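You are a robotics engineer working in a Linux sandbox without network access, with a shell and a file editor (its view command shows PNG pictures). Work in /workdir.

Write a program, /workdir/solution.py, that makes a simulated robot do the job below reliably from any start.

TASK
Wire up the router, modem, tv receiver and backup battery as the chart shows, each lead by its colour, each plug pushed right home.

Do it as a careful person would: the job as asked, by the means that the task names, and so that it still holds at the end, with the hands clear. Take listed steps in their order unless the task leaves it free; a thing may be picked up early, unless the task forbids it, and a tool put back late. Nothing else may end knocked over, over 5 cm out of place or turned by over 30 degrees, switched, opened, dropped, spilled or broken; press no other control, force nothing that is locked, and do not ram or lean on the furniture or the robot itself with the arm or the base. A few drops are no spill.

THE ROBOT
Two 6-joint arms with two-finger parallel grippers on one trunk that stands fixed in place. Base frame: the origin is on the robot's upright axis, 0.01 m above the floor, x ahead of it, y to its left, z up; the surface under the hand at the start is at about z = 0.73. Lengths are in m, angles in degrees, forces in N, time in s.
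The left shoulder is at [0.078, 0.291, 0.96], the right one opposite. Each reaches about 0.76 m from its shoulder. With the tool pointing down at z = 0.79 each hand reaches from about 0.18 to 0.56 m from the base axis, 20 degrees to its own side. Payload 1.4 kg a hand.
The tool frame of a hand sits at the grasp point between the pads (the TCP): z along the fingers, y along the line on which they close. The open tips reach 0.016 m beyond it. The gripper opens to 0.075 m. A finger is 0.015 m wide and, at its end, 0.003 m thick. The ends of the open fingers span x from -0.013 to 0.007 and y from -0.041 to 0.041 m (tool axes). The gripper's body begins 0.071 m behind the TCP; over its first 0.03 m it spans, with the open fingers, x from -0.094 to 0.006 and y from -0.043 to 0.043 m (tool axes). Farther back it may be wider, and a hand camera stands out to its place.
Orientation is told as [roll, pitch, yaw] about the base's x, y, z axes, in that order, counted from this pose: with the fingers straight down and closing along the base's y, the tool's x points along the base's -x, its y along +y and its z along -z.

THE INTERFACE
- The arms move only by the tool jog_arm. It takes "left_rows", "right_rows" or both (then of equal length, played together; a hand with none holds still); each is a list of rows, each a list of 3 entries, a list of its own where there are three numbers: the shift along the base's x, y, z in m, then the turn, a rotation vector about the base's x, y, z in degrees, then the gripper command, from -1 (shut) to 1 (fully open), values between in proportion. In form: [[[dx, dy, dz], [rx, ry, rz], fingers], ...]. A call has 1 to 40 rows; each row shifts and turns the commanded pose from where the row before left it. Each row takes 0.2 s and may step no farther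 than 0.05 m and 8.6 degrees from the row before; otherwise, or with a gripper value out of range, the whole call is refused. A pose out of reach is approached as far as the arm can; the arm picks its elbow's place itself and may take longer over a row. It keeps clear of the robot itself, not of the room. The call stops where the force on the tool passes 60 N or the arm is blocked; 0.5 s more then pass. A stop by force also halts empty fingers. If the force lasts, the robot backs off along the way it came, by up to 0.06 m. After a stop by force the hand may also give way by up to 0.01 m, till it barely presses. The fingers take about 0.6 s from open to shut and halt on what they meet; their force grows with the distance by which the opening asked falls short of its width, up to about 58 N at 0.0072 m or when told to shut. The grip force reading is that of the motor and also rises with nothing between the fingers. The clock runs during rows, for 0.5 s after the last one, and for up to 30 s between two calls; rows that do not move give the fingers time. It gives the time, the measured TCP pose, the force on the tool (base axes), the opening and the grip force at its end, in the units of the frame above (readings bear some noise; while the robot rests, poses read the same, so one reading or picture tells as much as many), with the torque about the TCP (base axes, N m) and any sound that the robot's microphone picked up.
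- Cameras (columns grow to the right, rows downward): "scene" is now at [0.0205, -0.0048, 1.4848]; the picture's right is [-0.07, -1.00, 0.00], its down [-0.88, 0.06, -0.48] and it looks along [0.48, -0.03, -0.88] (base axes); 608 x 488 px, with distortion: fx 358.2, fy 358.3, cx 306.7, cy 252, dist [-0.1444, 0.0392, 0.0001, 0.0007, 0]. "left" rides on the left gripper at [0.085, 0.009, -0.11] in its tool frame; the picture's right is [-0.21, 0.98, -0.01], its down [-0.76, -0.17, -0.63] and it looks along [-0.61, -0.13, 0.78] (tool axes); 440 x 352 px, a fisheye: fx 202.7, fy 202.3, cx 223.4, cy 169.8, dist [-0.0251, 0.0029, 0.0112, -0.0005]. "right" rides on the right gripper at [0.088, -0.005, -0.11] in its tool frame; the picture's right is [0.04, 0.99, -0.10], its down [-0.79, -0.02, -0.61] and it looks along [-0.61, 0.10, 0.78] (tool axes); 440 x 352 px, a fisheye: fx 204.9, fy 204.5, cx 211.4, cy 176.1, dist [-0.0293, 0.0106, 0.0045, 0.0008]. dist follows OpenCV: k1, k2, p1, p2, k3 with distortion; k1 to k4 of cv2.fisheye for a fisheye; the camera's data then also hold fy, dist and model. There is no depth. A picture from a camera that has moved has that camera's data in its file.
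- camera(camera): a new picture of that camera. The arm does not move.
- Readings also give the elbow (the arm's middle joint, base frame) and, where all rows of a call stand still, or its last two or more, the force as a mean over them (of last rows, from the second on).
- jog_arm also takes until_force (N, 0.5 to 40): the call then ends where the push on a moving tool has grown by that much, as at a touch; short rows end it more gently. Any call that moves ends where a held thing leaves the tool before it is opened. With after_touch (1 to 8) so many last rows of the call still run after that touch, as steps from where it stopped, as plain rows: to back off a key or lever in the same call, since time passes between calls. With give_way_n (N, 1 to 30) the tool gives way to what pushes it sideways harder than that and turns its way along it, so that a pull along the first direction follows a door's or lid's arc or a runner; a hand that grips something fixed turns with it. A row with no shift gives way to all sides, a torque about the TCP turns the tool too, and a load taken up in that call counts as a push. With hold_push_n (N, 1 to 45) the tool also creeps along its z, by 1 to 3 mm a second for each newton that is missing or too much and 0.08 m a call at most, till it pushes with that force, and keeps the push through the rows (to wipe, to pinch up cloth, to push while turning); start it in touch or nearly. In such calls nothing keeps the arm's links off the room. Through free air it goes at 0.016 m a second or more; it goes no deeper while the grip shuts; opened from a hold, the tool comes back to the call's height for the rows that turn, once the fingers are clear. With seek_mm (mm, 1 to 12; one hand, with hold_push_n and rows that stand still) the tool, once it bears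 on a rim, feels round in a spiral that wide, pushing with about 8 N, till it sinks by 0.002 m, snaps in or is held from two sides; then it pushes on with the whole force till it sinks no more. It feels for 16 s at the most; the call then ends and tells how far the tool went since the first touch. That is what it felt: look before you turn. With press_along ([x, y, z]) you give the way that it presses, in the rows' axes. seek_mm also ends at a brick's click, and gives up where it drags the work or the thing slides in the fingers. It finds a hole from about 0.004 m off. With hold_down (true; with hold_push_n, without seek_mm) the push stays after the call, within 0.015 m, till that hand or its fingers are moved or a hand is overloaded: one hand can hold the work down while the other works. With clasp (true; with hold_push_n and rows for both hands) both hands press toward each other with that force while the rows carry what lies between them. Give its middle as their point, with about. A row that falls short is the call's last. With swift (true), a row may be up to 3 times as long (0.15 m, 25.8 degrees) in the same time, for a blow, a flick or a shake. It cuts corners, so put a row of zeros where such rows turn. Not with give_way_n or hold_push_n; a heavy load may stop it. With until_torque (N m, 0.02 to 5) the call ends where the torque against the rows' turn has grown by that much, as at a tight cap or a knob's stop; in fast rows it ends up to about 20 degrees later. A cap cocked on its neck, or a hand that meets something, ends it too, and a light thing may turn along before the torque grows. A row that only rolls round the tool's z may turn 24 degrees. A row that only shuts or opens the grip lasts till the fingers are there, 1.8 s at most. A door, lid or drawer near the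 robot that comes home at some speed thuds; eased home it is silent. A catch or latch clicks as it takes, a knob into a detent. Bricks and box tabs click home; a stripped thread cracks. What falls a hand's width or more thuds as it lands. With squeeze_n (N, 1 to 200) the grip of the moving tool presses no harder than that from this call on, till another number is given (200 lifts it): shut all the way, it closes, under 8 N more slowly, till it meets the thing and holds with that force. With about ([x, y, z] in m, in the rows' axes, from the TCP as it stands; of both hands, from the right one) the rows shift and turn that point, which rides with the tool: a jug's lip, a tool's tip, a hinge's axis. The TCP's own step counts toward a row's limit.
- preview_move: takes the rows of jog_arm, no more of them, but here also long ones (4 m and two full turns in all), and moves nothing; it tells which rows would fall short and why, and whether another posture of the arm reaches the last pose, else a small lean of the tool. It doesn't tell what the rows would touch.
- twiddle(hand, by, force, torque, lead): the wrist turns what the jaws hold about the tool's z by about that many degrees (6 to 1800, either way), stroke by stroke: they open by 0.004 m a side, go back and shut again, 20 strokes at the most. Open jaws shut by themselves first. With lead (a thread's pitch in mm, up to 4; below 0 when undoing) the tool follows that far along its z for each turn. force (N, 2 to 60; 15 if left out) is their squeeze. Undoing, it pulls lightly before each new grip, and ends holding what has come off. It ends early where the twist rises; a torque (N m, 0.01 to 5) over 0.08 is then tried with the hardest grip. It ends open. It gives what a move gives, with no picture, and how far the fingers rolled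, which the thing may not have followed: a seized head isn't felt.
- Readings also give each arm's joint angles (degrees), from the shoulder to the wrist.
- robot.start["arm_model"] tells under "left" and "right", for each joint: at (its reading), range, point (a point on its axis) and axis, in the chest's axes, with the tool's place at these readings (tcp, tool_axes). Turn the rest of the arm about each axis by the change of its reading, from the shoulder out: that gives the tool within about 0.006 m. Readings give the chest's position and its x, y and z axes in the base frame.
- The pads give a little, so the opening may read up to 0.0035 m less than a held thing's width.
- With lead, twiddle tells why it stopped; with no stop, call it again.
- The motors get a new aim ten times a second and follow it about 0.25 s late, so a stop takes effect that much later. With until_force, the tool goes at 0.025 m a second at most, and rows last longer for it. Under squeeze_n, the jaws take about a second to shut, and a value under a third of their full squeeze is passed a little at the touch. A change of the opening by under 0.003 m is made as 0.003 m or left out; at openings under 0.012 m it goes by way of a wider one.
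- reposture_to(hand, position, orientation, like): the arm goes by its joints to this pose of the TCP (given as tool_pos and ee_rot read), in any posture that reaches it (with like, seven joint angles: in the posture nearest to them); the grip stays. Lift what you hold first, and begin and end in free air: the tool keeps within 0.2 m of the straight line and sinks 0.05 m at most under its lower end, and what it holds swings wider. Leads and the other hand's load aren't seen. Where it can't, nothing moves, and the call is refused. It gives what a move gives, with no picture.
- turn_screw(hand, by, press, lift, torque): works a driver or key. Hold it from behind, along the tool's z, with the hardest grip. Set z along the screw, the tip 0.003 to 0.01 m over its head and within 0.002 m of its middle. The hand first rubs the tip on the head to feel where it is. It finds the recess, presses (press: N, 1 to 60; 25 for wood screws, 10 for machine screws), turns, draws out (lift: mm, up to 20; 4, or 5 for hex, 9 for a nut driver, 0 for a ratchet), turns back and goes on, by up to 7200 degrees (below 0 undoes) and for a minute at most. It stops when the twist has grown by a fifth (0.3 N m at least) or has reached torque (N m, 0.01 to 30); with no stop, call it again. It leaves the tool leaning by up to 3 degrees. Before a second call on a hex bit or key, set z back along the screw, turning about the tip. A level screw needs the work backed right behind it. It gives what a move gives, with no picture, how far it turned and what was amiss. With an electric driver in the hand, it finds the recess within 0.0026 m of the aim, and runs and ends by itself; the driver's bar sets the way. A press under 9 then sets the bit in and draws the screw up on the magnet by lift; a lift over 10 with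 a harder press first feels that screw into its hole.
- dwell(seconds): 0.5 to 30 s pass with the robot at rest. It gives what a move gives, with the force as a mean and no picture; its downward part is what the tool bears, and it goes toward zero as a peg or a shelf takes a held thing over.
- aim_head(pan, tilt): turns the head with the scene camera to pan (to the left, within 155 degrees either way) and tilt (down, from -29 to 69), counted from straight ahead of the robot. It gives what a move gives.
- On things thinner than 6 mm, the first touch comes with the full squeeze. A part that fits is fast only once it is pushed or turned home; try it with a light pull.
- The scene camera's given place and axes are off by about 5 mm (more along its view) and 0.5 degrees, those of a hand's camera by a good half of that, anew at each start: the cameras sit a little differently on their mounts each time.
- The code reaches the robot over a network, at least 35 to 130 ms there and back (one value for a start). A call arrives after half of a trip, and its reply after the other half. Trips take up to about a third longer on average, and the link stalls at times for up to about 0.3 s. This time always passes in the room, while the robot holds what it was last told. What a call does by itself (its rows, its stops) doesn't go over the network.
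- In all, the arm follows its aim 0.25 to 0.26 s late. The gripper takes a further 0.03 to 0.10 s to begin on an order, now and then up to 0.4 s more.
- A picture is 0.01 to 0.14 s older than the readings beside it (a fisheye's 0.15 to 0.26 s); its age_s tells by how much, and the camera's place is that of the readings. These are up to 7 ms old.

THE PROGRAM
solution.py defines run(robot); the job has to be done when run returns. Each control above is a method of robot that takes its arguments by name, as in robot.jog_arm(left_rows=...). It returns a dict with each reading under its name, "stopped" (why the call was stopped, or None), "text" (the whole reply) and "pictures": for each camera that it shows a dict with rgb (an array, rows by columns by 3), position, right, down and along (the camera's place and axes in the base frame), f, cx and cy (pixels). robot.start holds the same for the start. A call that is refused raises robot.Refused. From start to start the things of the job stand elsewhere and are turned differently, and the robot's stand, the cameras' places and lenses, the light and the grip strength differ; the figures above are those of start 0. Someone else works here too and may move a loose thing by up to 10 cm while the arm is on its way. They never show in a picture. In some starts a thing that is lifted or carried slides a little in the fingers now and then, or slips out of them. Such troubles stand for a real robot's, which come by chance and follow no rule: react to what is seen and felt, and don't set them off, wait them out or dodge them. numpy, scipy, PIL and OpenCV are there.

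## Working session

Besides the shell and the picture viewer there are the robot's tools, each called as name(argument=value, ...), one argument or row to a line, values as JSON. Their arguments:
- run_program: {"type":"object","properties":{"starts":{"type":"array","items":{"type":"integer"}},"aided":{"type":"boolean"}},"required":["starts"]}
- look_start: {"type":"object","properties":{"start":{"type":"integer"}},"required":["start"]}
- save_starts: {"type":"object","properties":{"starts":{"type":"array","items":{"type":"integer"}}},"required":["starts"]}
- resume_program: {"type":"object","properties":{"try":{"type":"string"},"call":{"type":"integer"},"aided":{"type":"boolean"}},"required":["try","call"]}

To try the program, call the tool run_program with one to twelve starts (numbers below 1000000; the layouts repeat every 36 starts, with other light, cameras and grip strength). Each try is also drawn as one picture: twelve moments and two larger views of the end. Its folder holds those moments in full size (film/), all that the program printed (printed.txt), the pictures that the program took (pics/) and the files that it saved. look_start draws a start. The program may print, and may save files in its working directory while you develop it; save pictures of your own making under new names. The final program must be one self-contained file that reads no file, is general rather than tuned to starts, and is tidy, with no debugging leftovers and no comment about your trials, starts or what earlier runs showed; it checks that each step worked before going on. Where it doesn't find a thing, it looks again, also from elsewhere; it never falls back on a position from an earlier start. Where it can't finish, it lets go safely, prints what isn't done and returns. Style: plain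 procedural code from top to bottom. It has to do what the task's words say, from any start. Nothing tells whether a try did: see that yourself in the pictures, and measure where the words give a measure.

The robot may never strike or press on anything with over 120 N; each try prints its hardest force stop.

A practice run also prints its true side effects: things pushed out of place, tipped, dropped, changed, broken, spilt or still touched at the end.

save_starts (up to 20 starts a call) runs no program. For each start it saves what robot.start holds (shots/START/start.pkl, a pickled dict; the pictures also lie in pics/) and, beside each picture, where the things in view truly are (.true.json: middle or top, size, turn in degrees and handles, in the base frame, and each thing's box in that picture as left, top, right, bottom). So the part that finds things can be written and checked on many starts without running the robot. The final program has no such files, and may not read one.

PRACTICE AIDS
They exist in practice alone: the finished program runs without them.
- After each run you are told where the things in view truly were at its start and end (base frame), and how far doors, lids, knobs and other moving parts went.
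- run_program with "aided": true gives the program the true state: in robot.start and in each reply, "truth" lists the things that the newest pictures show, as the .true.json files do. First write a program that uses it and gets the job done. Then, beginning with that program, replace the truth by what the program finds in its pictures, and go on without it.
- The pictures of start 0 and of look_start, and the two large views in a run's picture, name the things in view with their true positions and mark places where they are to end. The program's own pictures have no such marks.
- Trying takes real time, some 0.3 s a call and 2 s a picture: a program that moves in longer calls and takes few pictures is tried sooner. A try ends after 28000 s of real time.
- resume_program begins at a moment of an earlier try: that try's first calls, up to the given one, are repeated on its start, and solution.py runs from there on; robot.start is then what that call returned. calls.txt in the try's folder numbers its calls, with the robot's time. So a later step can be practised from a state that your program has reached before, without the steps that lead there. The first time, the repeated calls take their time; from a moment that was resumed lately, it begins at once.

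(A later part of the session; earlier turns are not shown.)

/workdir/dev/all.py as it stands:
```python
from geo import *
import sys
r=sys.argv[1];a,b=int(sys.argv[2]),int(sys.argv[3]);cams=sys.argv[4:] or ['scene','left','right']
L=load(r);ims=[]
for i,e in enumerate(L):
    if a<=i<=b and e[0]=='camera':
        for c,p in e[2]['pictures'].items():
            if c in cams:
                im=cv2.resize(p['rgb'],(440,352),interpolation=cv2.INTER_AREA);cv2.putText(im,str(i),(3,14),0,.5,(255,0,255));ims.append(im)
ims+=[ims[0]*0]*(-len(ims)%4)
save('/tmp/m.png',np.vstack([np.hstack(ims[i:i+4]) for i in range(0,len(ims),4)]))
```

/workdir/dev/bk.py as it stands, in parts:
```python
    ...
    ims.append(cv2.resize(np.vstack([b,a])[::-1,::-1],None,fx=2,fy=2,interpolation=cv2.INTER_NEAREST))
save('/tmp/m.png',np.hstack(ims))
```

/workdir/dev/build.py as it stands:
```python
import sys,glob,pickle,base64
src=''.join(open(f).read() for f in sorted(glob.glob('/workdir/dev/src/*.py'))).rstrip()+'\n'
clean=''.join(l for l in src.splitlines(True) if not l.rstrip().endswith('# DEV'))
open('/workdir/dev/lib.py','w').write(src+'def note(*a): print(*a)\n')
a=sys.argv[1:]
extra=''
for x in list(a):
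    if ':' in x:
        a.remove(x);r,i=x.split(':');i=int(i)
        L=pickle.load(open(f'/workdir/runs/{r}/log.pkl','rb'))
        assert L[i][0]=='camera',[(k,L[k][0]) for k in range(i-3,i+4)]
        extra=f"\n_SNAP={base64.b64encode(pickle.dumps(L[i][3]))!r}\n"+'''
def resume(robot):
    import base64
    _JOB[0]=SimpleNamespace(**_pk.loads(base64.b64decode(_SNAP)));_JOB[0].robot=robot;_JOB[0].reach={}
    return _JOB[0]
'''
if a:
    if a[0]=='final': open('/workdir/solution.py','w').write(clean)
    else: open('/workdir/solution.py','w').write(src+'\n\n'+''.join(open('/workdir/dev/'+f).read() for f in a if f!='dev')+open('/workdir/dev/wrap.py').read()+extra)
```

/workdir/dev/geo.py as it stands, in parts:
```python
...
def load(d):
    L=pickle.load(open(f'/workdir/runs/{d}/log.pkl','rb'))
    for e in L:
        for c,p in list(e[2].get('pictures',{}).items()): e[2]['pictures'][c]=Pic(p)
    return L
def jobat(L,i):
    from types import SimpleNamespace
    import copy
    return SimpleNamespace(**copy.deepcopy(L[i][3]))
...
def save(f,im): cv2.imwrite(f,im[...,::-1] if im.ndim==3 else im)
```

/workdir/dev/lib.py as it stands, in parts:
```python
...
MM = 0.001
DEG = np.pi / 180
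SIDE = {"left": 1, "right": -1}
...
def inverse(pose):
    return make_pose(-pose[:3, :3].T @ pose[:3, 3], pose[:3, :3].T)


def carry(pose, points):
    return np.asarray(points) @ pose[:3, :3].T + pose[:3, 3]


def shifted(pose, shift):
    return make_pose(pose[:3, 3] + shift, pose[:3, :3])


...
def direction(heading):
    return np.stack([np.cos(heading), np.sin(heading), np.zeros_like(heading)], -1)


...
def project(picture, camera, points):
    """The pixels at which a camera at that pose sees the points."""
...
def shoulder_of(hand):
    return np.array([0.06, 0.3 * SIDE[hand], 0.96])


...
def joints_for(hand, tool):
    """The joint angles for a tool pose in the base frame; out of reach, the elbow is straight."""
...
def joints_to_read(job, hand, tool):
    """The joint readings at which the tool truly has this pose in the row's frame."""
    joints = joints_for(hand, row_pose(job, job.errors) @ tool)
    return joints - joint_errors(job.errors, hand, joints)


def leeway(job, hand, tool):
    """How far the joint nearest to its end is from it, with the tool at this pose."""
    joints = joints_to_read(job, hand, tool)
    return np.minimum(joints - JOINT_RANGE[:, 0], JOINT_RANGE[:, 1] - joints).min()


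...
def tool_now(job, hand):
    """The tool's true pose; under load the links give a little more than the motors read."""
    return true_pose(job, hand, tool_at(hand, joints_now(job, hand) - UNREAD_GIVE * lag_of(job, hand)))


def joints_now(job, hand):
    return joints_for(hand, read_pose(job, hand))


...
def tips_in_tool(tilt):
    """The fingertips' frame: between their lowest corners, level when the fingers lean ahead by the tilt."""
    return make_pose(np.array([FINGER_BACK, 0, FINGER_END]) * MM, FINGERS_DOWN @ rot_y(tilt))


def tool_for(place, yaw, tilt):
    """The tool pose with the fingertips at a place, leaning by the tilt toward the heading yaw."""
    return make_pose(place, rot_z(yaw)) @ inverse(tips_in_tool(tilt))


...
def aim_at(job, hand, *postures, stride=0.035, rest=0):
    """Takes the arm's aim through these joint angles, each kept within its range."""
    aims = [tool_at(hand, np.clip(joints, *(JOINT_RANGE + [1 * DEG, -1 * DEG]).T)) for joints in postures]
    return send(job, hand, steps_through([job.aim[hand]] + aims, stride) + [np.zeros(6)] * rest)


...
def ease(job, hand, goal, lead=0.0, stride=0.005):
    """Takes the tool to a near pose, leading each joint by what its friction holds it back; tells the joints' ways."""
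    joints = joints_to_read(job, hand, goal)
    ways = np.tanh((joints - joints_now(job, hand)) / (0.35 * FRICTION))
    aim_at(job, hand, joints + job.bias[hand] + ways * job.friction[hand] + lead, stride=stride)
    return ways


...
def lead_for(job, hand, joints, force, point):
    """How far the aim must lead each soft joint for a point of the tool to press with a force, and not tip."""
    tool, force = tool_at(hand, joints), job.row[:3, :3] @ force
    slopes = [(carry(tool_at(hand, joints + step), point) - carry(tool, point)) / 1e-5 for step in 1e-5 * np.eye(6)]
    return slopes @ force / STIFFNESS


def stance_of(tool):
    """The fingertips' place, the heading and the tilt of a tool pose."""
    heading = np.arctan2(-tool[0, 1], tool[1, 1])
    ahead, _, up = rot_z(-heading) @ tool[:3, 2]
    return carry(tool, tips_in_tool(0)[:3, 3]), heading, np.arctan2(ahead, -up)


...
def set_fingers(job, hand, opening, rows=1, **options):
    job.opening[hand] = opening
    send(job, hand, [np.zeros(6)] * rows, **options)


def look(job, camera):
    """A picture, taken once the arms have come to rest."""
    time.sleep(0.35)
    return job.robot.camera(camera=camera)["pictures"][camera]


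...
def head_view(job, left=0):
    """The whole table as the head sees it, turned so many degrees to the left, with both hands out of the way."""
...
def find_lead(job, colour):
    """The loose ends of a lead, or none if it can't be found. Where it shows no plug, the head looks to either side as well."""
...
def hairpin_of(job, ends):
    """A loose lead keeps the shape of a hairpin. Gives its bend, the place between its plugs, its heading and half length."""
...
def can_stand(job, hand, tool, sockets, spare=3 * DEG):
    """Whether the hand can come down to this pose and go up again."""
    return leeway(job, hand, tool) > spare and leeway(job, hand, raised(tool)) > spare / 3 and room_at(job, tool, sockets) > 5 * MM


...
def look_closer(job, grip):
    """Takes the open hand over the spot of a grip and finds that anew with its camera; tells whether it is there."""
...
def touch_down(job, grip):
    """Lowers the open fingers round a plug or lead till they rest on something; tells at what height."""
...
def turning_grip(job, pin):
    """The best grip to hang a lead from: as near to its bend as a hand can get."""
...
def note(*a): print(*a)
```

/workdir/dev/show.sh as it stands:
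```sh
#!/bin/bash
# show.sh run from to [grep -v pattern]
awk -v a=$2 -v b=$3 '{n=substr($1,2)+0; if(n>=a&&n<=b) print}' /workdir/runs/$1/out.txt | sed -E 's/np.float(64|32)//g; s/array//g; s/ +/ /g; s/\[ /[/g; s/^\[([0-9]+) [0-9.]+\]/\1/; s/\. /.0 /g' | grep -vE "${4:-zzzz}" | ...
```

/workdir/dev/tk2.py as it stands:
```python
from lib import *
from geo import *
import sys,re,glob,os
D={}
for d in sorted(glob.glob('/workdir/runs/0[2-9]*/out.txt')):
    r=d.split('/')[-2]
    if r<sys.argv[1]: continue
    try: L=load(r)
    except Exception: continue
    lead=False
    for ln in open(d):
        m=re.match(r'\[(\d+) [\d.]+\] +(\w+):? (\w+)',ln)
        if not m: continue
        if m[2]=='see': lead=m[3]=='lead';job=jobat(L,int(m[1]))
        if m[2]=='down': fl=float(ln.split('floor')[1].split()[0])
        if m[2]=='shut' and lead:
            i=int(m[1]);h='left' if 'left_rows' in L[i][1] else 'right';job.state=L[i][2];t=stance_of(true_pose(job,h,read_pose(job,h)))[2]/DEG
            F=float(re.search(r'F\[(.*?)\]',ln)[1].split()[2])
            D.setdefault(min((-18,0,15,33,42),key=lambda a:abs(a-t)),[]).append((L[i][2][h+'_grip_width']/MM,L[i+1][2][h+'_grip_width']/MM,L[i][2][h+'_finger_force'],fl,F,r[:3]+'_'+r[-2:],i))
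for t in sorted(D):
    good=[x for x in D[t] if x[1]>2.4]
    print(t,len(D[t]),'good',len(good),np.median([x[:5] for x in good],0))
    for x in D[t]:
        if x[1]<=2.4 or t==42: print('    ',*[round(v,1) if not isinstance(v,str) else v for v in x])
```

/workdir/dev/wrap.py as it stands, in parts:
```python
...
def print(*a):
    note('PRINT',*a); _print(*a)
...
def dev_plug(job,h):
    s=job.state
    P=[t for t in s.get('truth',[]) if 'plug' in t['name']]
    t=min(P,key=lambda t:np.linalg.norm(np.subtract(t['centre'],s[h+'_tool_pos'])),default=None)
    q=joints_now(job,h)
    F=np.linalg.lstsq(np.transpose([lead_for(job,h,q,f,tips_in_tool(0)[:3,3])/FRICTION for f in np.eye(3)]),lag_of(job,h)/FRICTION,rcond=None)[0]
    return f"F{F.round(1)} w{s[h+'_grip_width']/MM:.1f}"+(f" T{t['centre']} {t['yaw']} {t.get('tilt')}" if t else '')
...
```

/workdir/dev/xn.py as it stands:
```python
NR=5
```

```bash
cd /workdir/dev; W=130 ./show.sh 043_start50 0 200 | awk '/TRY/{printf "\n%s",$0;next}{$1="";printf ";%s",$0}END{print ""}' | sed -E 's/ None//g; s/see lead[^;]*;//'
```

```text
2 TRY 1.5 0 42 [16.0 454.0 6.];  empty w 0.6 f 0.1 z 36.7; empty2 w 0.6 f 0.0 z 36.7; down w 17.7 f 0.0 z -4.7; shut w 2.4 f 17.9 z -4.5; lift w 2.4 f 18.6 z 15.5; STOPPED left stopped in row 4 (left hand): the held thing left the tool; the commanded pose is now the measured one {}
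20 TRY 1.5 4 42 [11.0 455.0 6.];  down w 19.2 f 0.1 z -3.6; up w 19.2 f 0.2 z 0.3; shut w 2.1 f 0.0 z 0.3; lift w 2.1 f 0.0 z 18.5
37 TRY 1.5 6 42 [11.0 455.0 6.];  down w 18.0 f 0.0 z -4.4; up w 18.0 f 0.2 z -3.4; shut w 2.1 f 0.0 z -0.8; lift w 2.1 f 0.0 z 16.3
54 TRY 1.5 8 42 [10.0 454.0 6.];  down w 18.0 f 0.1 z -1.0; up w 18.0 f 0.0 z 3.6; shut w 2.1 f 0.1 z 4.7; lift w 2.1 f 0.0 z 27.7
69 TRY 1.0 0 42 [10.0 454.0 6.];  empty w 0.0 f 0.1 z 40.7; empty2 w 0.0 f 0.0 z 40.7; down w 18.0 f 0.1 z -1.8; shut w 3.0 f 14.1 z -2.3; lift w 3.0 f 15.0 z 18.0; STOPPED left stopped in row 4 (left hand): the held thing left the tool; the commanded pose is now the measured one {}
86 TRY 1.0 6 33 [4.0 446.0 6.];  down w 16.5 f 0.1 z -3.3; up w 16.5 f 0.0 z -5.1; shut w 0.0 f 11.4 z 0.1; lift w 0.0 f 11.0 z 23.3
103 TRY 2.0 0 33 [4.0 446.0 6.];  empty w 2.1 f 0.1 z 34.7; empty2 w 2.1 f 0.2 z 34.6; down w 18.0 f 0.1 z -4.9; STOPPED left stopped in row 3 (left hand): the held thing left the tool; the commanded pose is now the measured one {}; shut w 1.2 f 57.2 z -3.9 stopped in row 3 (left hand): the held thing left the tool; the commanded pose is now the measured on; lift w 1.2 f 57.5 z 16.0
122 TRY 2.0 6 33 [-4.0 444.0 6.];  down w 18.0 f 0.0 z -4.7; up w 18.0 f 0.1 z -2.2; shut w 3.3 f 14.6 z -2.5; lift w 3.3 f 14.6 z 18.3
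```

```bash
cd /workdir/dev; export OMP_NUM_THREADS=1; cat > tips.py <<'E'
from geo import *
import sys
r=sys.argv[1];a,b=int(sys.argv[2]),int(sys.argv[3])
L=load(r);ims=[]
for i,e in enumerate(L):
    if a<=i<=b and e[0]=='camera':
        for c,p in e[2]['pictures'].items():
            if c!='scene':
                im=cv2.resize(p['rgb'][110:230,155:255],None,fx=2,fy=2,interpolation=cv2.INTER_CUBIC);cv2.putText(im,f"{i} w{e[2][c+'_grip_width']*1000:.1f} f{e[2][c+'_finger_force']}",(3,14),0,.5,(255,0,255));ims.append(im)
ims+=[ims[0]*0]*(-len(ims)%6)
save('/tmp/m.png',np.vstack([np.hstack(ims[i:i+6]) for i in range(0,len(ims),6)]))
E
rm -f /tmp/m.png; python3 tips.py 043_start50 0 200; python3 - <<'E'
from geo import *
L=load('043_start50')
for i in list(range(4,19))+list(range(105,120)):
    e=L[i]
    if e[0]=='jog_arm': print(i,len(e[1]['left_rows']),round((e[1]['left_rows'][0][2]+1)*37.5,1),e[1].get('squeeze_n'),e[2]['clock'],e[2]['left_grip_width'],e[2]['left_finger_force'],e[4].split('/')[-3:],str(e[2]['stopped'])[:20])
E
```

```text
5 3 1.5 18 647.0 0.0006 0.1 ['finish', 'set_fingers', 'send'] None
6 2 1.5 None 648.0 0.0006 0.0 ['run', 'finish', 'send'] None
7 2 18.0 None 649.2 0.0177 0.1 ['finish', 'set_fingers', 'send'] None
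8 4 18.0 None 650.6 0.0177 0.1 ['ease', 'aim_at', 'send'] None
9 5 18.0 None 652.2 0.0177 0.0 ['ease', 'aim_at', 'send'] None
10 2 18.0 None 653.1 0.0177 0.0 ['ease', 'aim_at', 'send'] None
11 3 1.5 18 654.9 0.0024 17.9 ['finish', 'set_fingers', 'send'] None
12 4 1.5 None 656.3 0.0024 18.6 ['ease', 'aim_at', 'send'] None
14 4 1.5 None 658.7 0.0033 6.9 ['ease', 'aim_at', 'send'] stopped in row 4 (le
15 1 19.3 None 659.7 0.0192 0.0 ['let_go', 'set_fingers', 'send'] None
16 4 19.3 None 661.1 0.0192 0.0 ['move', 'aim_at', 'send'] None
18 13 19.3 None 664.7 0.0192 0.1 ['park', 'aim_at', 'send'] None
106 3 2.0 18 813.1 0.0021 0.1 ['finish', 'set_fingers', 'send'] None
107 2 2.0 None 814.1 0.0021 0.2 ['run', 'finish', 'send'] None
108 2 18.0 None 815.3 0.018 0.1 ['finish', 'set_fingers', 'send'] None
109 5 18.0 None 816.9 0.018 0.1 ['ease', 'aim_at', 'send'] None
110 2 18.0 None 818.0 0.018 0.0 ['ease', 'aim_at', 'send'] None
111 6 18.0 None 819.8 0.018 0.0 ['ease', 'aim_at', 'send'] None
112 2 18.0 None 820.8 0.018 0.1 ['ease', 'aim_at', 'send'] None
113 3 2.0 18 823.2 0.0012 57.2 ['finish', 'set_fingers', 'send'] stopped in row 3 (le
114 3 2.0 None 825.0 0.0012 57.5 ['ease', 'aim_at', 'send'] None
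116 4 2.0 None 827.7 0.0021 30.5 ['ease', 'aim_at', 'send'] None
117 1 18.1 None 828.5 0.018 0.0 ['let_go', 'set_fingers', 'send'] None
118 4 18.1 None 829.9 0.018 0.1 ['move', 'aim_at', 'send'] NoneTraceback (most recent call last):
  File "/workdir/dev/tips.py", line 9, in <module>
    im=cv2.resize(p['rgb'][110:230,155:255],None,fx=2,fy=2,interpolation=cv2.INTER_CUBIC);cv2.putText(im,f"{i} w{e[2][c+'_grip_width']*1000:.1f} f{e[2][c+'_finger_force']}",(3,14),0,.5,(255,0,255));ims.append(im)
                                                                                                                 ~~~~^^^^^^^^^^^^^^^^^
KeyError: 'left_grip_width'
```

View /tmp/m.png

```text
The path /tmp/m.png does not exist. Please provide a valid path.
```

```bash
cd /workdir/dev; export OMP_NUM_THREADS=1; sed -i "s/e\[2\]\[c+/L[i-1][2][c+/g" tips.py; python3 tips.py 043_start50 0 200
```

```text
(no output)
```

View /tmp/m.png

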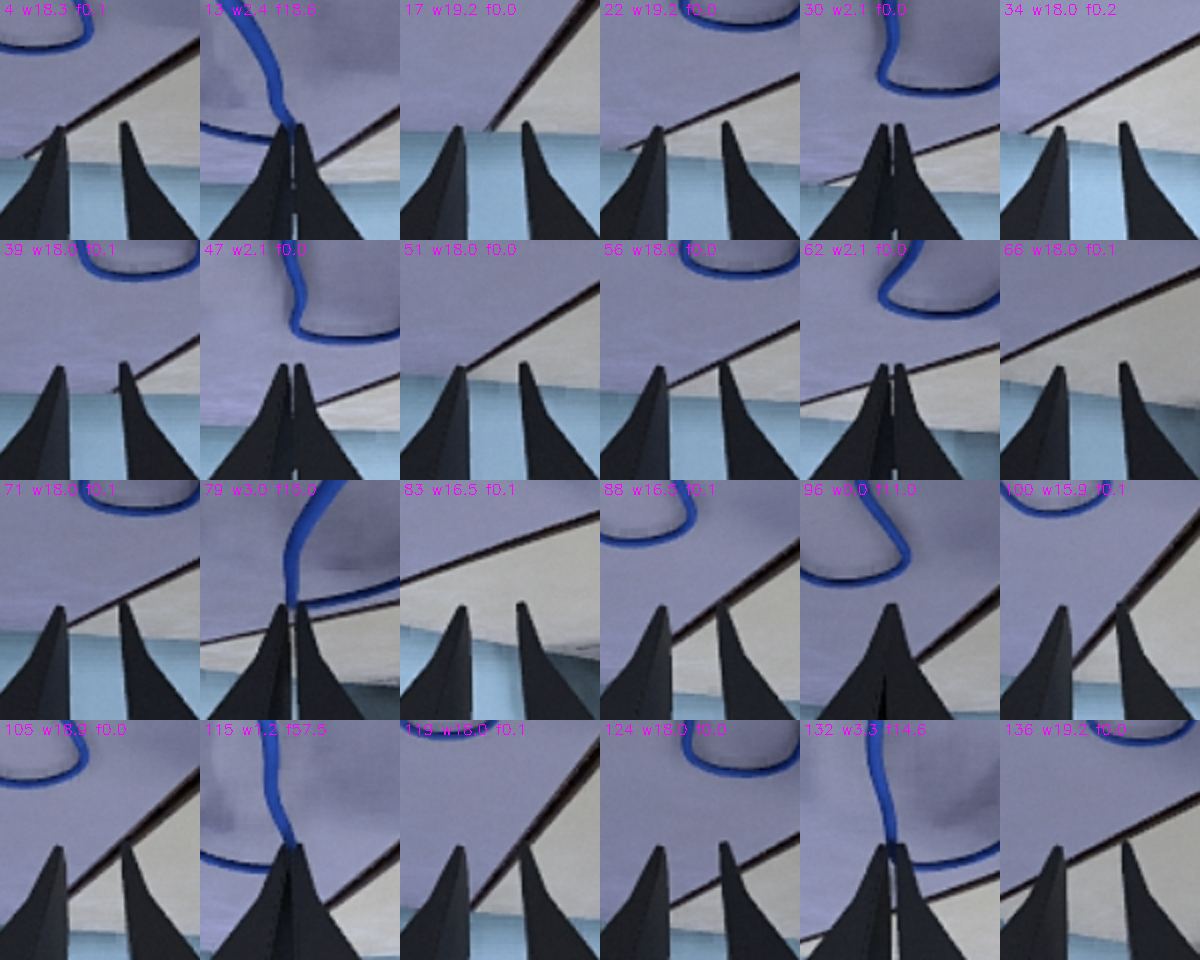

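```bash
cd /workdir/dev; cat > xq.py <<'E'
def finish(job):
    job.state=job.robot.dwell(seconds=0.5)
    h='left'
    def st(t): note('   ',t,'w',round(job.state[h+'_grip_width']/MM,2),'f',job.state[h+'_finger_force'],'z',round(stance_of(tool_now(job,h))[0][2]/MM,1))
    job.scene=head_view(job)
    ends=find_lead(job,'blue');pin=hairpin_of(job,ends);grip=turning_grip(job,pin)
    for k,(ask,dn) in enumerate([(1.5,0),(1.5,0),(1.5,0),(1.5,0),(1.0,0),(1.0,0),(1.0,0),(1.5,4),(1.5,4),(1.5,4),(1.0,4),(1.0,4),(0.5,4),(0.5,4)]):
        note('TRY',ask,dn,round(grip.tilt/DEG))
        if not look_closer(job,grip): continue
        floor=touch_down(job,grip);note(dev_plug(job,h).split('w')[0])
        if dn:
            j=joints_now(job,h)
            aim_at(job,h,joints_for(h,job.aim[h])+lead_for(job,h,j,[0,0,-dn],tips_in_tool(0)[:3,3]));note(dev_plug(job,h).split('w')[0])
        set_fingers(job,h,ask*MM,3,squeeze_n=200);st('shut')
        tool=tool_now(job,h)
        ease(job,h,shifted(tool,[0,0,25*MM]),stride=0.013);st('lift')
        look(job,h)
        ease(job,h,shifted(tool,[0,0,6*MM]),stride=0.013)
        set_fingers(job,h,18*MM,2)
    head_view(job)
E
python3 build.py dev xq.py 042_start50:355
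```

```text
(no output)
```

resume_program(
  try="042_start50",
  call=355,
  aided=true,
)

```text
start 50: the program ran to its end; ended at 681 s after 42 calls; force stops 0; side effects: none; picture: runs/044_start50/film.png
truly, at the start (base frame, m): blue lead middle [0.592, 0.558, 0.747]; blue network plug middle [0.505, 0.493, 0.751], turned 116.0 degrees; blue network plug middle [0.487, 0.529, 0.751], turned 116.0 degrees; red lead middle [0.405, 0.358, 0.748]; red round plug middle [0.282, 0.39, 0.751], turned 17.0 degrees; red flat plug middle [0.263, 0.334, 0.75], turned 85.0 degrees; green lead middle [0.316, 0.048, 0.748]; green round plug middle [0.35, 0.151, 0.751], turned -17.0 degrees; green round plug middle [0.313, 0.155, 0.75], turned -10.0 degrees; black lead middle [0.497, -0.297, 0.747]; black round plug middle [0.466, -0.404, 0.751], turned 153.0 degrees; black round plug middle [0.389, -0.338, 0.751], turned 116.0 degrees; yellow lead middle [0.425, -0.172, 0.772]; yellow network plug middle [0.322, -0.297, 0.751], turned 108.0 degrees; yellow network plug middle [0.258, -0.186, 0.751], turned 122.0 degrees
truly, at the end (base frame, m): blue lead middle [0.519, 0.613, 0.747]; blue network plug middle [0.462, 0.509, 0.751], turned 148.0 degrees; blue network plug middle [0.456, 0.544, 0.751], turned 151.0 degrees; red lead middle [0.329, 0.159, 0.757]; red round plug middle [0.464, 0.32, 0.773], turned -91.0 degrees; red flat plug middle [0.457, 0.024, 0.774], turned -91.0 degrees; green lead middle [0.364, 0.036, 0.758]; green round plug middle [0.457, -0.026, 0.773], turned -92.0 degrees; green round plug middle [0.46, 0.093, 0.773], turned -90.0 degrees; black lead middle [0.352, -0.107, 0.762]; black round plug middle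 [0.456, -0.077, 0.773], turned -92.0 degrees; black round plug middle [0.455, -0.15, 0.773], turned -91.0 degrees; yellow lead middle [0.321, -0.024, 0.754]; yellow network plug middle [0.462, 0.143, 0.773], turned -91.0 degrees; yellow network plug middle [0.456, -0.203, 0.773], turned -92.0 degrees
```

```bash
cd /workdir/dev; W=70 ./show.sh 044_start50 0 400 | awk '/TRY/{printf "\n%s",$0;next}{$1="";printf ";%s",$0}END{print ""}' | sed -E 's/ None//g; s/see lead[^;]*;//'
```

```text
2 TRY 1.5 0 42;  F[3.0 1.6 -4.2]; STOPPED left stopped in row 3 (left hand): the held thing left the t; shut w 3.3 f 7.2 z -3.8; lift w 0.3 f 35.8 z 12.0
13 TRY 1.5 0 42; see lead [138.2 541.0 ] 179 score 0.0 crowd 0.0
15 TRY 1.5 0 42; see lead [138.2 541.0 ] 179 score 0.0 crowd 0.0
17 TRY 1.5 0 42; see lead [138.2 541.0 ] 179 score 0.0 crowd 0.0
19 TRY 1.0 0 42; see lead [138.2 541.0 ] 179 score 0.0 crowd 0.0
21 TRY 1.0 0 42; see lead [138.2 541.0 ] 179 score 0.0 crowd 0.0
23 TRY 1.0 0 42; see lead [138.2 541.0 ] 179 score 0.0 crowd 0.0
25 TRY 1.5 4 42; see lead [138.2 541.0 ] 179 score 0.0 crowd 0.0
27 TRY 1.5 4 42; see lead [138.2 541.0 ] 179 score 0.0 crowd 0.0
29 TRY 1.5 4 42; see lead [138.2 541.0 ] 179 score 0.0 crowd 0.0
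31 TRY 1.0 4 42; see lead [138.2 541.0 ] 179 score 0.0 crowd 0.0
33 TRY 1.0 4 42; see lead [138.2 541.0 ] 179 score 0.0 crowd 0.0
35 TRY 0.5 4 42; see lead [138.2 541.0 ] 179 score 0.0 crowd 0.0
37 TRY 0.5 4 42; see lead [138.2 541.0 ] 179 score 0.0 crowd 0.0
```

```bash
cd /workdir/dev; export OMP_NUM_THREADS=1; rm -f /tmp/m.png; python3 all.py 044_start50 0 16;  python3 - <<'E'
from geo import *
L=load('044_start50')
for i in list(range(3,16)):
    e=L[i]
    if e[0]=='jog_arm': print(i,len(e[1]['left_rows']),round((e[1]['left_rows'][0][2]+1)*37.5,1),e[1].get('squeeze_n'),e[2]['clock'],e[2]['left_grip_width'],e[2]['left_finger_force'],e[2]['left_tool_pos'],e[2]['left_joint angles'],str(e[2]['stopped'])[:20])
E
```

```text
3 27 18.0 None 644.5 0.0183 0.1 [0.6147, 0.5906, 0.808] [-27.0, 60.9, 0.0, 60.6, 14.4, 93.1, 2.6] None
5 5 18.0 None 646.8 0.0183 0.1 [0.6109, 0.5887, 0.7835] [-28.1, 63.0, 0.0, 61.7, 12.4, 87.2, -4.2] None
6 1 18.0 None 647.6 0.0183 0.0 [0.6115, 0.5897, 0.7844] [-28.1, 63.0, 0.0, 61.7, 12.2, 87.4, -4.1] None
7 5 18.0 None 649.1 0.0183 0.1 [0.6102, 0.5887, 0.7621] [-28.1, 65.4, 0.0, 61.9, 10.1, 87.5, -4.3] None
8 1 18.0 None 650.0 0.0183 0.2 [0.6119, 0.59, 0.7609] [-28.1, 65.8, 0.0, 61.9, 9.3, 87.3, -4.1] None
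9 3 1.5 200 652.0 0.0033 7.2 [0.614, 0.5913, 0.7626] [-28.2, 65.8, 0.0, 61.8, 8.8, 87.3, -4.1] stopped in row 3 (le
10 3 1.5 None 653.8 0.0003 35.8 [0.6105, 0.5889, 0.7793] [-28.1, 63.5, 0.0, 61.6, 12.2, 87.2, -4.1] None
12 3 1.5 None 656.2 0.0 37.9 [0.6155, 0.5902, 0.7705] [-27.9, 64.7, 0.0, 62.3, 8.8, 87.6, -4.1] None
13 2 18.0 None 657.4 0.018 0.0 [0.6136, 0.5918, 0.7688] [-28.2, 64.9, 0.0, 62.3, 8.8, 87.5, -4.0] None
14 1 18.0 None 658.2 0.018 0.0 [0.6033, 0.5855, 0.7714] [-28.1, 63.8, 0.0, 61.9, 13.8, 87.3, -4.1] None
```

View /tmp/m.png

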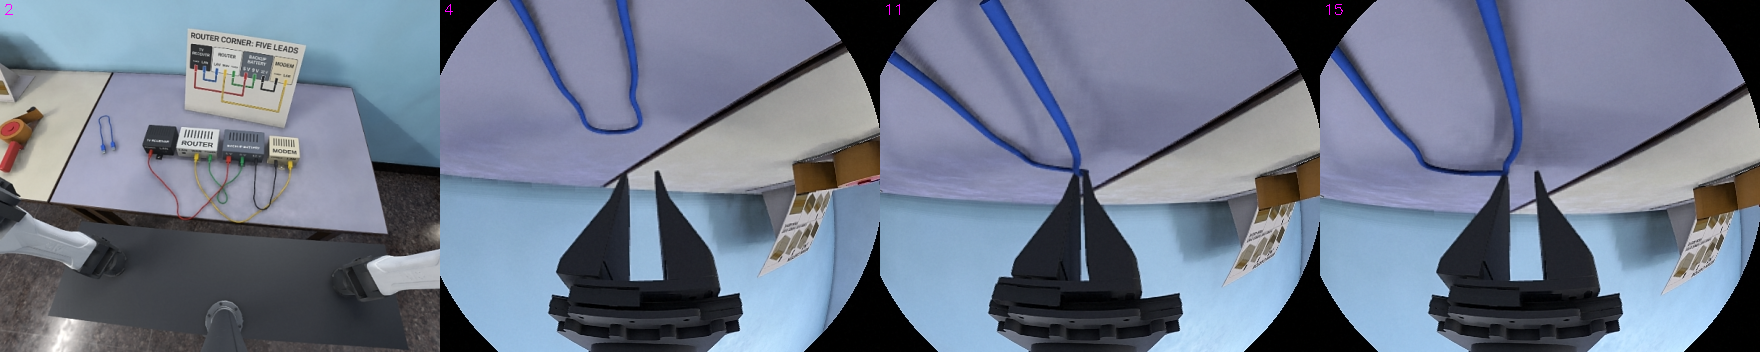

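```bash
cd /workdir/dev; export OMP_NUM_THREADS=1; python3 build.py; python3 tk2.py 025 | grep -v '04[34]_'; cat geo.py | head -60
```

```text
import numpy as np, cv2, pickle, json
from scipy.spatial.transform import Rotation as Rot
np.set_printoptions(precision=4,suppress=True,linewidth=200)
class Pic(dict):
    def __missing__(s,k):
        if k!='rgb': raise KeyError(k)
        return cv2.imdecode(s['png'],1)
def load(d):
    L=pickle.load(open(f'/workdir/runs/{d}/log.pkl','rb'))
    for e in L:
        for c,p in list(e[2].get('pictures',{}).items()): e[2]['pictures'][c]=Pic(p)
    return L
def jobat(L,i):
    from types import SimpleNamespace
    import copy
    return SimpleNamespace(**copy.deepcopy(L[i][3]))
def pics(L,cam): return [(i,e[2]['pictures'][cam]) for i,e in enumerate(L) if cam in e[2].get('pictures',{})]
def campose(p): return np.array([p['right'],p['down'],p['along']]).T,np.array(p['position'])
def lens(p,X):
    x,y,z=X[...,0],X[...,1],X[...,2];k=p['dist']
    if p['model']=='fisheye':
        r=np.hypot(x,y)+1e-12;t=np.arctan2(r,z);t2=t*t
        s=t*(1+t2*(k[0]+t2*(k[1]+t2*(k[2]+t2*k[3]))))/r
        u,v=x*s,y*s
    else:
        x=x/z;y=y/z;r2=x*x+y*y;s=1+r2*(k[0]+r2*(k[1]+r2*k[4]))
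        u=x*s+2*k[2]*x*y+k[3]*(r2+2*x*x);v=y*s+k[2]*(r2+2*y*y)+2*k[3]*x*y
    return np.stack([p['f']*u+p['cx'],p['fy']*v+p['cy']],-1)
def proj(p,P,pose=None):
    R,t=pose or campose(p); return lens(p,(np.asarray(P)-t)@R)
def ortho(p,o,du,dv,w,h,pose=None):
    P=np.array(o)+np.arange(w)[None,:,None]*np.array(du)+np.arange(h)[:,None,None]*np.array(dv)
    uv=proj(p,P,pose).astype(np.float32)
    return cv2.remap(p['rgb'],uv[...,0],uv[...,1],cv2.INTER_CUBIC)
def save(f,im): cv2.imwrite(f,im[...,::-1] if im.ndim==3 else im)Traceback (most recent call last):
  File "/workdir/dev/tk2.py", line 15, in <module>
    if m[2]=='down': fl=float(ln.split('floor')[1].split()[0])
                              ~~~~~~~~~~~~~~~~~^^^
IndexError: list index out of range
```

```bash
cd /workdir/dev; export OMP_NUM_THREADS=1; sed -i "s/if r<sys.argv\[1\]: continue/if r<sys.argv[1] or r[:3] in ('043','044'): continue/" tk2.py; python3 tk2.py 025
```

```text
0 2 good 2 [  4.05   3.95  18.15   0.6  -12.4 ]
15 123 good 100 [ 3.2   3.1  20.3  -0.3  -5.85]
     2.1 2.0 57.9 -0.3 -3.2 025_36 93
     2.0 1.8 57.8 0.3 -3.8 025_36 105
     2.0 2.0 58.0 -5.4 -3.5 025_36 193
     2.2 2.1 57.7 -1.4 -5.1 025_36 318
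     2.1 2.0 57.6 -2.8 -3.8 025_36 399
     2.2 2.2 57.8 0.7 -7.3 025_36 413
     2.1 2.1 55.3 -3.8 -4.2 025_37 87
     2.1 2.1 55.1 -0.3 -6.7 025_37 261
     1.3 1.4 54.7 1.4 -15.2 025_37 375
     0.7 0.6 55.1 1.2 -12.3 025_37 403
     2.0 2.0 54.8 1.3 -12.4 025_37 433
     1.4 1.4 55.2 0.5 -8.9 025_37 445
     2.0 2.0 54.9 0.6 -4.9 025_42 38
     1.4 1.4 54.3 -0.2 -3.5 025_42 116
     2.4 2.4 54.8 -0.5 -3.4 025_42 270
     2.5 2.4 52.9 -2.7 -6.1 025_43 40
     2.3 2.3 53.3 -2.9 -5.7 025_43 138
     2.0 1.3 52.8 -2.9 -6.6 025_43 260
     2.1 2.1 52.8 -0.7 -4.8 025_43 330
     0.0 0.0 41.9 1.7 -14.7 030_37 142
     2.0 2.0 21.1 -0.7 -4.4 031_37 22
     0.0 0.0 42.4 4.8 -7.8 034_42 7
     0.0 0.0 24.2 4.2 -5.9 042_54 171
33 25 good 8 [ 2.8   2.75 21.3  -1.8  -3.9 ]
     1.5 1.5 57.9 -6.1 -15.7 025_36 177
     0.3 0.3 55.1 -0.2 -4.6 025_37 149
     0.0 0.0 43.1 -4.5 -3.5 025_37 324
     1.7 1.7 54.9 -3.1 -5.1 025_37 337
     0.0 0.0 48.1 -4.0 -4.3 025_42 209
     1.7 1.7 54.7 -4.5 -3.7 025_42 241
     1.4 1.4 55.2 -3.3 -5.6 025_42 253
     1.6 1.6 52.8 -3.6 -4.6 025_43 240
     1.8 1.8 53.0 -4.7 -4.3 026_43 12
     0.0 0.0 31.5 -1.6 -1.8 030_37 304
     2.3 2.3 21.4 -6.8 -1.9 030_44 180
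     1.9 1.9 19.9 -1.3 -4.5 037_45 416
     2.2 2.2 22.6 -4.7 -3.0 037_46 325
     0.0 0.0 41.9 0.8 -3.2 037_48 335
     2.1 2.1 20.9 -0.0 -4.4 037_48 347
     1.4 1.4 30.5 -2.8 -3.4 042_52 166
     2.4 2.4 22.1 -3.9 -4.5 042_52 472
42 23 good 6 [ 3.   3.  18.8 -4.3 -3.6]
     0.0 0.0 45.8 -4.6 -3.0 025_42 183
     1.0 1.0 55.2 -1.9 -2.8 025_42 197
     1.4 1.4 55.1 -4.6 -3.5 025_42 225
     0.0 0.0 42.6 -4.6 -0.7 025_42 389
     1.7 1.7 54.9 -5.8 -10.8 025_42 409
     0.0 0.0 43.4 -4.5 -3.4 025_42 426
     0.0 0.0 43.4 -0.0 -1.2 030_42 194
     2.7 2.7 21.8 -4.2 -3.8 030_42 207
     0.7 0.7 51.9 -3.5 -4.7 030_42 220
     0.0 0.0 42.1 -4.7 -1.8 030_42 425
     3.1 3.1 17.6 -4.4 -4.1 030_42 437
     2.6 2.6 18.3 -0.5 -2.7 037_46 121
     2.0 2.0 19.8 -2.3 -4.1 037_47 201
     3.2 3.2 20.3 1.3 -2.2 037_48 179
     0.0 0.0 46.3 -0.5 -2.9 037_49 395
     1.7 1.7 21.9 -0.7 -2.0 037_49 407
     0.0 0.0 44.7 -5.0 -3.7 042_50 362
     2.9 2.9 19.3 -6.3 -4.0 042_51 388
     2.3 2.3 21.1 -5.6 -4.6 042_51 401
     0.0 0.0 46.0 -0.8 -1.6 042_51 413
     2.3 2.3 19.7 -5.2 -2.6 042_51 425
     0.0 0.0 21.3 0.0 -2.4 042_53 409
     3.2 3.2 17.5 -5.8 -3.4 042_53 422
```

```bash
cd /workdir/dev; export OMP_NUM_THREADS=1; cat > zs.py <<'E'
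from lib import *
from geo import *
import sys
ims=[];C={}
for a in sys.argv[1:]:
    r,i=a.split(':');i=int(i);r=r[:3]+'_start'+r[4:]
    L=C[r]=C.get(r) or load(r)
    h='left' if 'left_rows' in L[i][1] else 'right'
    k=max(j for j in range(i) if L[j][0]=='camera')
    n=min(j for j in range(i,len(L)) if L[j][0]=='camera')
    job=jobat(L,n);p=L[k][2]['pictures'][h]
    job.state=L[k-1][2];job.aim=L[k][3]['aim'];cam=tool_now(job,h)@job.mount[h]
    job.state=L[i-1][2];job.aim=L[i][3]['aim'];T=tool_now(job,h)
    im=cv2.resize(p['rgb'],None,fx=2,fy=2,interpolation=cv2.INTER_CUBIC)
    for s in(1,-1):
        P=carry(T,np.array([[6,9*s,16],[6,12.4*s,16],[-5,12.4*s,16],[-5,9*s,16]])*MM);P[:,2]=P[:,2].min()
        cv2.polylines(im,[np.int32(project(p,cam,P)*2+.5)],True,(255,255,0),1)
    im=im[100:380,300:580].copy();cv2.putText(im,a,(3,14),0,.5,(255,0,255));ims.append(im)
ims+=[ims[0]*0]*(-len(ims)%6)
save('/tmp/m.png',np.vstack([np.hstack(ims[i:i+6]) for i in range(0,len(ims),6)]))
E
rm -f /tmp/m.png; python3 zs.py 030_37:142 034_42:7 030_37:304 037_48:335 030_42:194 030_42:425 037_49:395 042_51:413 042_53:409 042_50:362 025_42:389 025_42:426 042_53:422 042_51:388 042_51:401 037_48:179 030_42:437 037_49:407
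```

```text
(no output)
```

View /tmp/m.png

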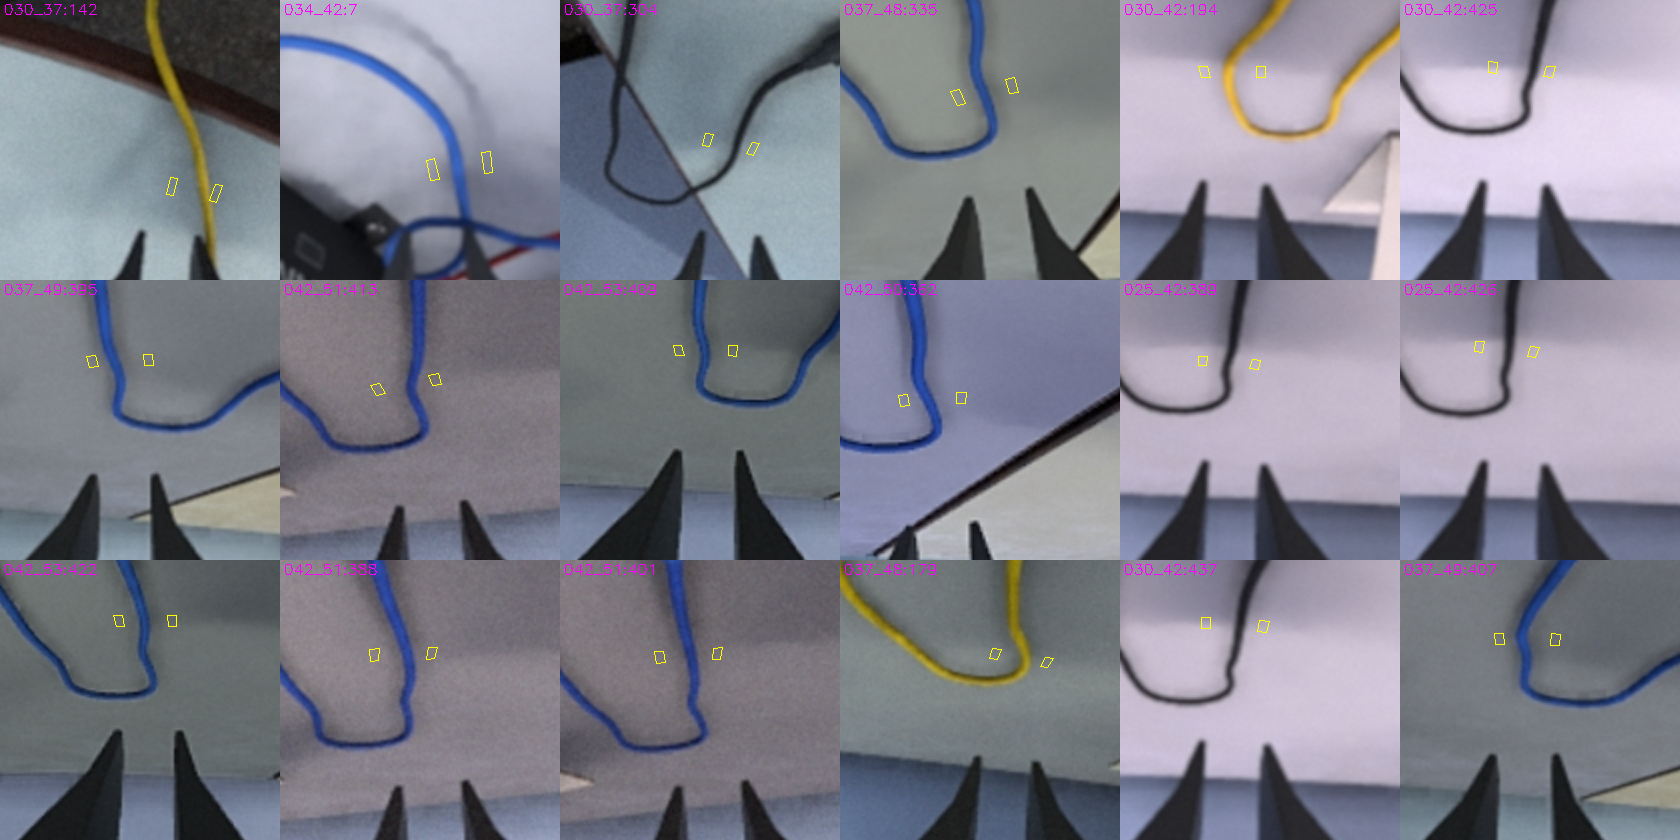

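```bash
cd /workdir/dev; cat > xq.py <<'E'
def finish(job):
    job.state=job.robot.dwell(seconds=0.5)
    h='left'
    def st(t): note('   ',t,'w',round(job.state[h+'_grip_width']/MM,2),'f',job.state[h+'_finger_force'],'z',round(stance_of(tool_now(job,h))[0][2]/MM,1),'t',round(stance_of(tool_now(job,h))[2]/DEG))
    job.scene=head_view(job)
    ends=find_lead(job,'blue');pin=hairpin_of(job,ends);grip=turning_grip(job,pin)
    for k,(sq,dn) in enumerate(PLAN):
        note('TRY',sq,dn,round(grip.tilt/DEG))
        if not look_closer(job,grip): break
        floor=touch_down(job,grip);note(dev_plug(job,h).split('w')[0])
        if dn:
            j=joints_now(job,h)
            aim_at(job,h,j+job.bias[h]+lead_for(job,h,j,[0,0,-dn],tips_in_tool(0)[:3,3]),stride=0.01);note(dev_plug(job,h).split('w')[0])
        set_fingers(job,h,0,3,squeeze_n=sq);st('shut')
        tool=tool_now(job,h)
        ease(job,h,shifted(tool,[0,0,25*MM]),stride=0.013);st('lift')
        ease(job,h,shifted(tool,[0,0,6*MM]),stride=0.013)
        set_fingers(job,h,18*MM,2)
    head_view(job)
E
echo "PLAN=[(18,8)]*6+[(7,8)]*4+[(7,0)]*4+[(18,0)]*3" > xn.py
python3 build.py dev xq.py xn.py 042_start50:355
```

```text
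(no output)
```

resume_program(
  try="042_start50",
  call=355,
)

```text
start 50: the program ran to its end; ended at 888 s after 172 calls; force stops 0; side effects: none; picture: runs/045_start50/film.png
truly, at the start (base frame, m): blue lead middle [0.592, 0.558, 0.747]; blue network plug middle [0.505, 0.493, 0.751], turned 116.0 degrees; blue network plug middle [0.487, 0.529, 0.751], turned 116.0 degrees; red lead middle [0.405, 0.358, 0.748]; red round plug middle [0.282, 0.39, 0.751], turned 17.0 degrees; red flat plug middle [0.263, 0.334, 0.75], turned 85.0 degrees; green lead middle [0.316, 0.048, 0.748]; green round plug middle [0.35, 0.151, 0.751], turned -17.0 degrees; green round plug middle [0.313, 0.155, 0.75], turned -10.0 degrees; black lead middle [0.497, -0.297, 0.747]; black round plug middle [0.466, -0.404, 0.751], turned 153.0 degrees; black round plug middle [0.389, -0.338, 0.751], turned 116.0 degrees; yellow lead middle [0.425, -0.172, 0.772]; yellow network plug middle [0.322, -0.297, 0.751], turned 108.0 degrees; yellow network plug middle [0.258, -0.186, 0.751], turned 122.0 degrees
truly, at the end (base frame, m): blue lead middle [0.588, 0.569, 0.747]; blue network plug middle [0.486, 0.49, 0.751], turned 116.0 degrees; blue network plug middle [0.487, 0.635, 0.751], turned 77.0 degrees; red lead middle [0.329, 0.159, 0.757]; red round plug middle [0.464, 0.32, 0.773], turned -91.0 degrees; red flat plug middle [0.457, 0.024, 0.774], turned -91.0 degrees; green lead middle [0.364, 0.036, 0.758]; green round plug middle [0.457, -0.026, 0.773], turned -92.0 degrees; green round plug middle [0.46, 0.093, 0.773], turned -90.0 degrees; black lead middle [0.352, -0.107, 0.762]; black round plug middle [0.456, -0.077, 0.773],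 turned -92.0 degrees; black round plug middle [0.455, -0.15, 0.773], turned -91.0 degrees; yellow lead middle [0.321, -0.024, 0.754]; yellow network plug middle [0.462, 0.143, 0.773], turned -91.0 degrees; yellow network plug middle [0.456, -0.203, 0.773], turned -92.0 degrees
```

```bash
cd /workdir/dev; W=70 ./show.sh 045_start50 0 400 | awk '/TRY/{printf "\n%s",$0;next}{$1="";printf ";%s",$0}END{print ""}' | sed -E 's/ None//g; s/see lead[^;]*;//'
```

```text
2 TRY 18 8 42;  F[2.8 1.5 -4.2]; F[0.4 0.2 -8.0 ]; shut w 2.4 f 21.2 z -4.4 t 42; lift w 2.4 f 21.0 z 16.1 t 41
13 TRY 18 8 42;  F[1.7 0.5 -2.4]; F[0.2 0.1 -7.6]; shut w 2.7 f 20.5 z -4.9 t 42; lift w 2.7 f 20.2 z 11.2 t 41
23 TRY 18 8 42;  F[2.5 0.7 -2.6]; F[-0.4 0.1 -7.3]; shut w 2.4 f 20.7 z -5.3 t 42; lift w 2.1 f 20.2 z 16.1 t 41
34 TRY 18 8 42;  F[2.2 0.5 -2.8]; F[0.6 0.1 -7.3]; shut w 0.0 f 44.2 z -2.3 t 42; lift w 0.0 f 43.9 z 22.4 t 41
44 TRY 18 8 42;  F[2.3 0.7 -2.7]; F[-0.4 0.0 -6.0 ]; shut w 2.4 f 20.5 z -4.9 t 41; lift w 2.4 f 20.9 z 22.0 t 41
53 TRY 18 8 42;  F[2.4 0.7 -2.7]; F[0.1 0.1 -7.0 ]; shut w 1.8 f 27.5 z -4.9 t 42; lift w 1.8 f 26.9 z 20.9 t 42
63 TRY 7 8 42;  F[2.1 0.3 -2.8]; F[-0.1 -0.2 -6.5]; shut w 3.3 f 7.5 z -5.3 t 41; lift w 3.3 f 7.9 z 18.8 t 41
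73 TRY 7 8 42;  F[2.3 0.6 -3.3]; F[-0.1 -0.2 -6.4]; shut w 3.6 f 6.4 z -4.9 t 41; lift w 3.6 f 7.2 z 21.3 t 41
82 TRY 7 8 42;  F[3.0 0.8 -3.3]; F[0.3 -0.1 -7.5]; shut w 2.7 f 25.9 z -5.2 t 42; lift w 2.7 f 25.6 z 24.5 t 42
93 TRY 7 8 42;  F[2.9 0.4 -3.2]; F[0.2 -0.1 -7.7]; shut w 3.9 f 5.1 z -4.7 t 42; lift w 3.6 f 4.4 z 17.6 t 42
103 TRY 7 0 42;  F[2.5 0.4 -3.1]; shut w 2.7 f 22.3 z -5.1 t 42; lift w 2.7 f 22.5 z 16.2 t 42
112 TRY 7 0 42;  F[2.2 0.4 -2.6]; shut w 0.0 f 44.4 z -3.7 t 43; lift w 0.0 f 45.1 z 19.0 t 43
122 TRY 7 0 42;  F[1.9 0.1 -2.4]; shut w 0.6 f 54.3 z -4.9 t 43; lift w 0.6 f 53.7 z 18.6 t 43
132 TRY 7 0 42;  F[2.5 0.8 -2.3]; shut w 3.0 f 17.0 z -4.3 t 43; lift w 3.6 f 7.8 z 22.9 t 43
141 TRY 18 0 42;  F[2.8 0.8 -2.2]; shut w 3.0 f 14.4 z -5.1 t 43; lift w 3.0 f 15.2 z 17.0 t 43
150 TRY 18 0 42;  F[2.6 0.7 -3.2]; shut w 3.0 f 14.3 z -5.3 t 43; lift w 3.0 f 14.4 z 21.5 t 43
159 TRY 18 0 42;  F[1.7 0.2 -2.4]; shut w 3.0 f 18.5 z -5.2 t 43; lift w 3.0 f 19.3 z 19.6 t 43
```

```bash
cd /workdir/dev; export OMP_NUM_THREADS=1; ls /workdir/shots | tr '\n' ' '; ls /workdir/shots/0 /workdir/shots/0/pics; cat > far.py <<'E'
from lib import *
from geo import *
import glob,json
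L=load('042_start50');job=jobat(L,355)
sh=carry(inverse(job.row),shoulder_of('left'))*[1,1,0]
for t in (0,15,20,25,33,42):
    r=max(r for r in np.arange(0.3,0.8,0.005) if can_stand(job,'left',tool_for(sh+r*direction(0.4),0.4,t*DEG),[]))
    r2=max(r for r in np.arange(0.3,0.8,0.005) if leeway(job,'left',tool_for(sh+r*direction(0.4),0.4,t*DEG))>1*DEG)
    print(t,round(r,3),round(r2,3),joints_to_read(job,'left',tool_for(sh+r*direction(0.4),0.4,t*DEG))/DEG)
for s in range(36):
    f=glob.glob(f'/workdir/shots/{s}/pics/*scene.true.json')
    if not f: continue
    T=json.load(open(f[0]));T=T if isinstance(T,list) else T.get('things',T)
    out=[]
    for c in ('red','blue','green','yellow','black'):
        m=[t['centre'] for t in T if t['name']==c+' lead'];P=[t['centre'] for t in T if t['name'].startswith(c) and 'plug' in t['name']]
        if not m: continue
        d=lambda p:min(np.linalg.norm((np.array(p)-shoulder_of(h))[:2]) for h in SIDE)
        if d(m[0])>0.54: out.append(f"{c} {d(m[0]):.2f} ("+' '.join(f'{d(p):.2f}' for p in P)+')')
    if out: print(s,*out,end=' | ')
E
python3 far.py
```

```text
0 1 10 11 12 13 14 15 16 17 18 19 2 20 21 22 23 24 25 26 27 28 29 3 30 31 32 33 34 35 4 5 6 7 8 9 /workdir/shots/0:
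pics
start.pkl

/workdir/shots/0/pics:
000_left.json
000_left.png
000_left.true.json
000_right.json
000_right.png
000_right.true.json
000_scene.json
000_scene.png
000_scene.true.json
0 0.465 0.475 [ 20.9569  70.2317 -46.4889 -24.7223   2.3977   1.4538]
15 0.53 0.545 [ 20.9588  68.6413 -44.2691 -40.3565   2.413    1.45  ]
20 0.555 0.565 [ 20.9597  69.8124 -46.0266 -44.776    2.4176   1.4475]
25 0.575 0.59 [ 20.9601  69.2598 -43.8601 -51.3891   2.4222   1.4452]
33 0.615 0.625 [ 20.9616  72.4862 -47.7664 -58.7198   2.4285   1.4401]
42 0.655 0.66 [ 20.9628  75.844  -50.3579 -68.4938   2.4347   1.4337]
1 black 0.64 (0.53 0.55) | 2 black 0.54 (0.48 0.42) | 3 black 0.55 (0.49 0.46) | 5 yellow 0.60 (0.46 0.43) | 6 yellow 0.60 (0.45 0.44) black 0.65 (0.55 0.55) | 10 blue 0.59 (0.53 0.56) yellow 0.58 (0.44 0.46) | 12 yellow 0.56 (0.43 0.39) | 13 blue 0.64 (0.53 0.54) | 14 blue 0.59 (0.49 0.48) | 15 blue 0.66 (0.54 0.56) | 16 blue 0.57 (0.46 0.48) | 17 blue 0.65 (0.54 0.55) | 20 black 0.57 (0.46 0.47) | 21 black 0.60 (0.51 0.55) | 24 blue 0.61 (0.57 0.49) | 28 blue 0.56 (0.46 0.46) | 29 blue 0.55 (0.43 0.49) | 30 red 0.55 (0.41 0.39) | 31 blue 0.56 (0.46 0.46) | 32 blue 0.57 (0.49 0.47) black 0.62 (0.53 0.52) | 34 black 0.67 (0.57 0.57) | 
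```

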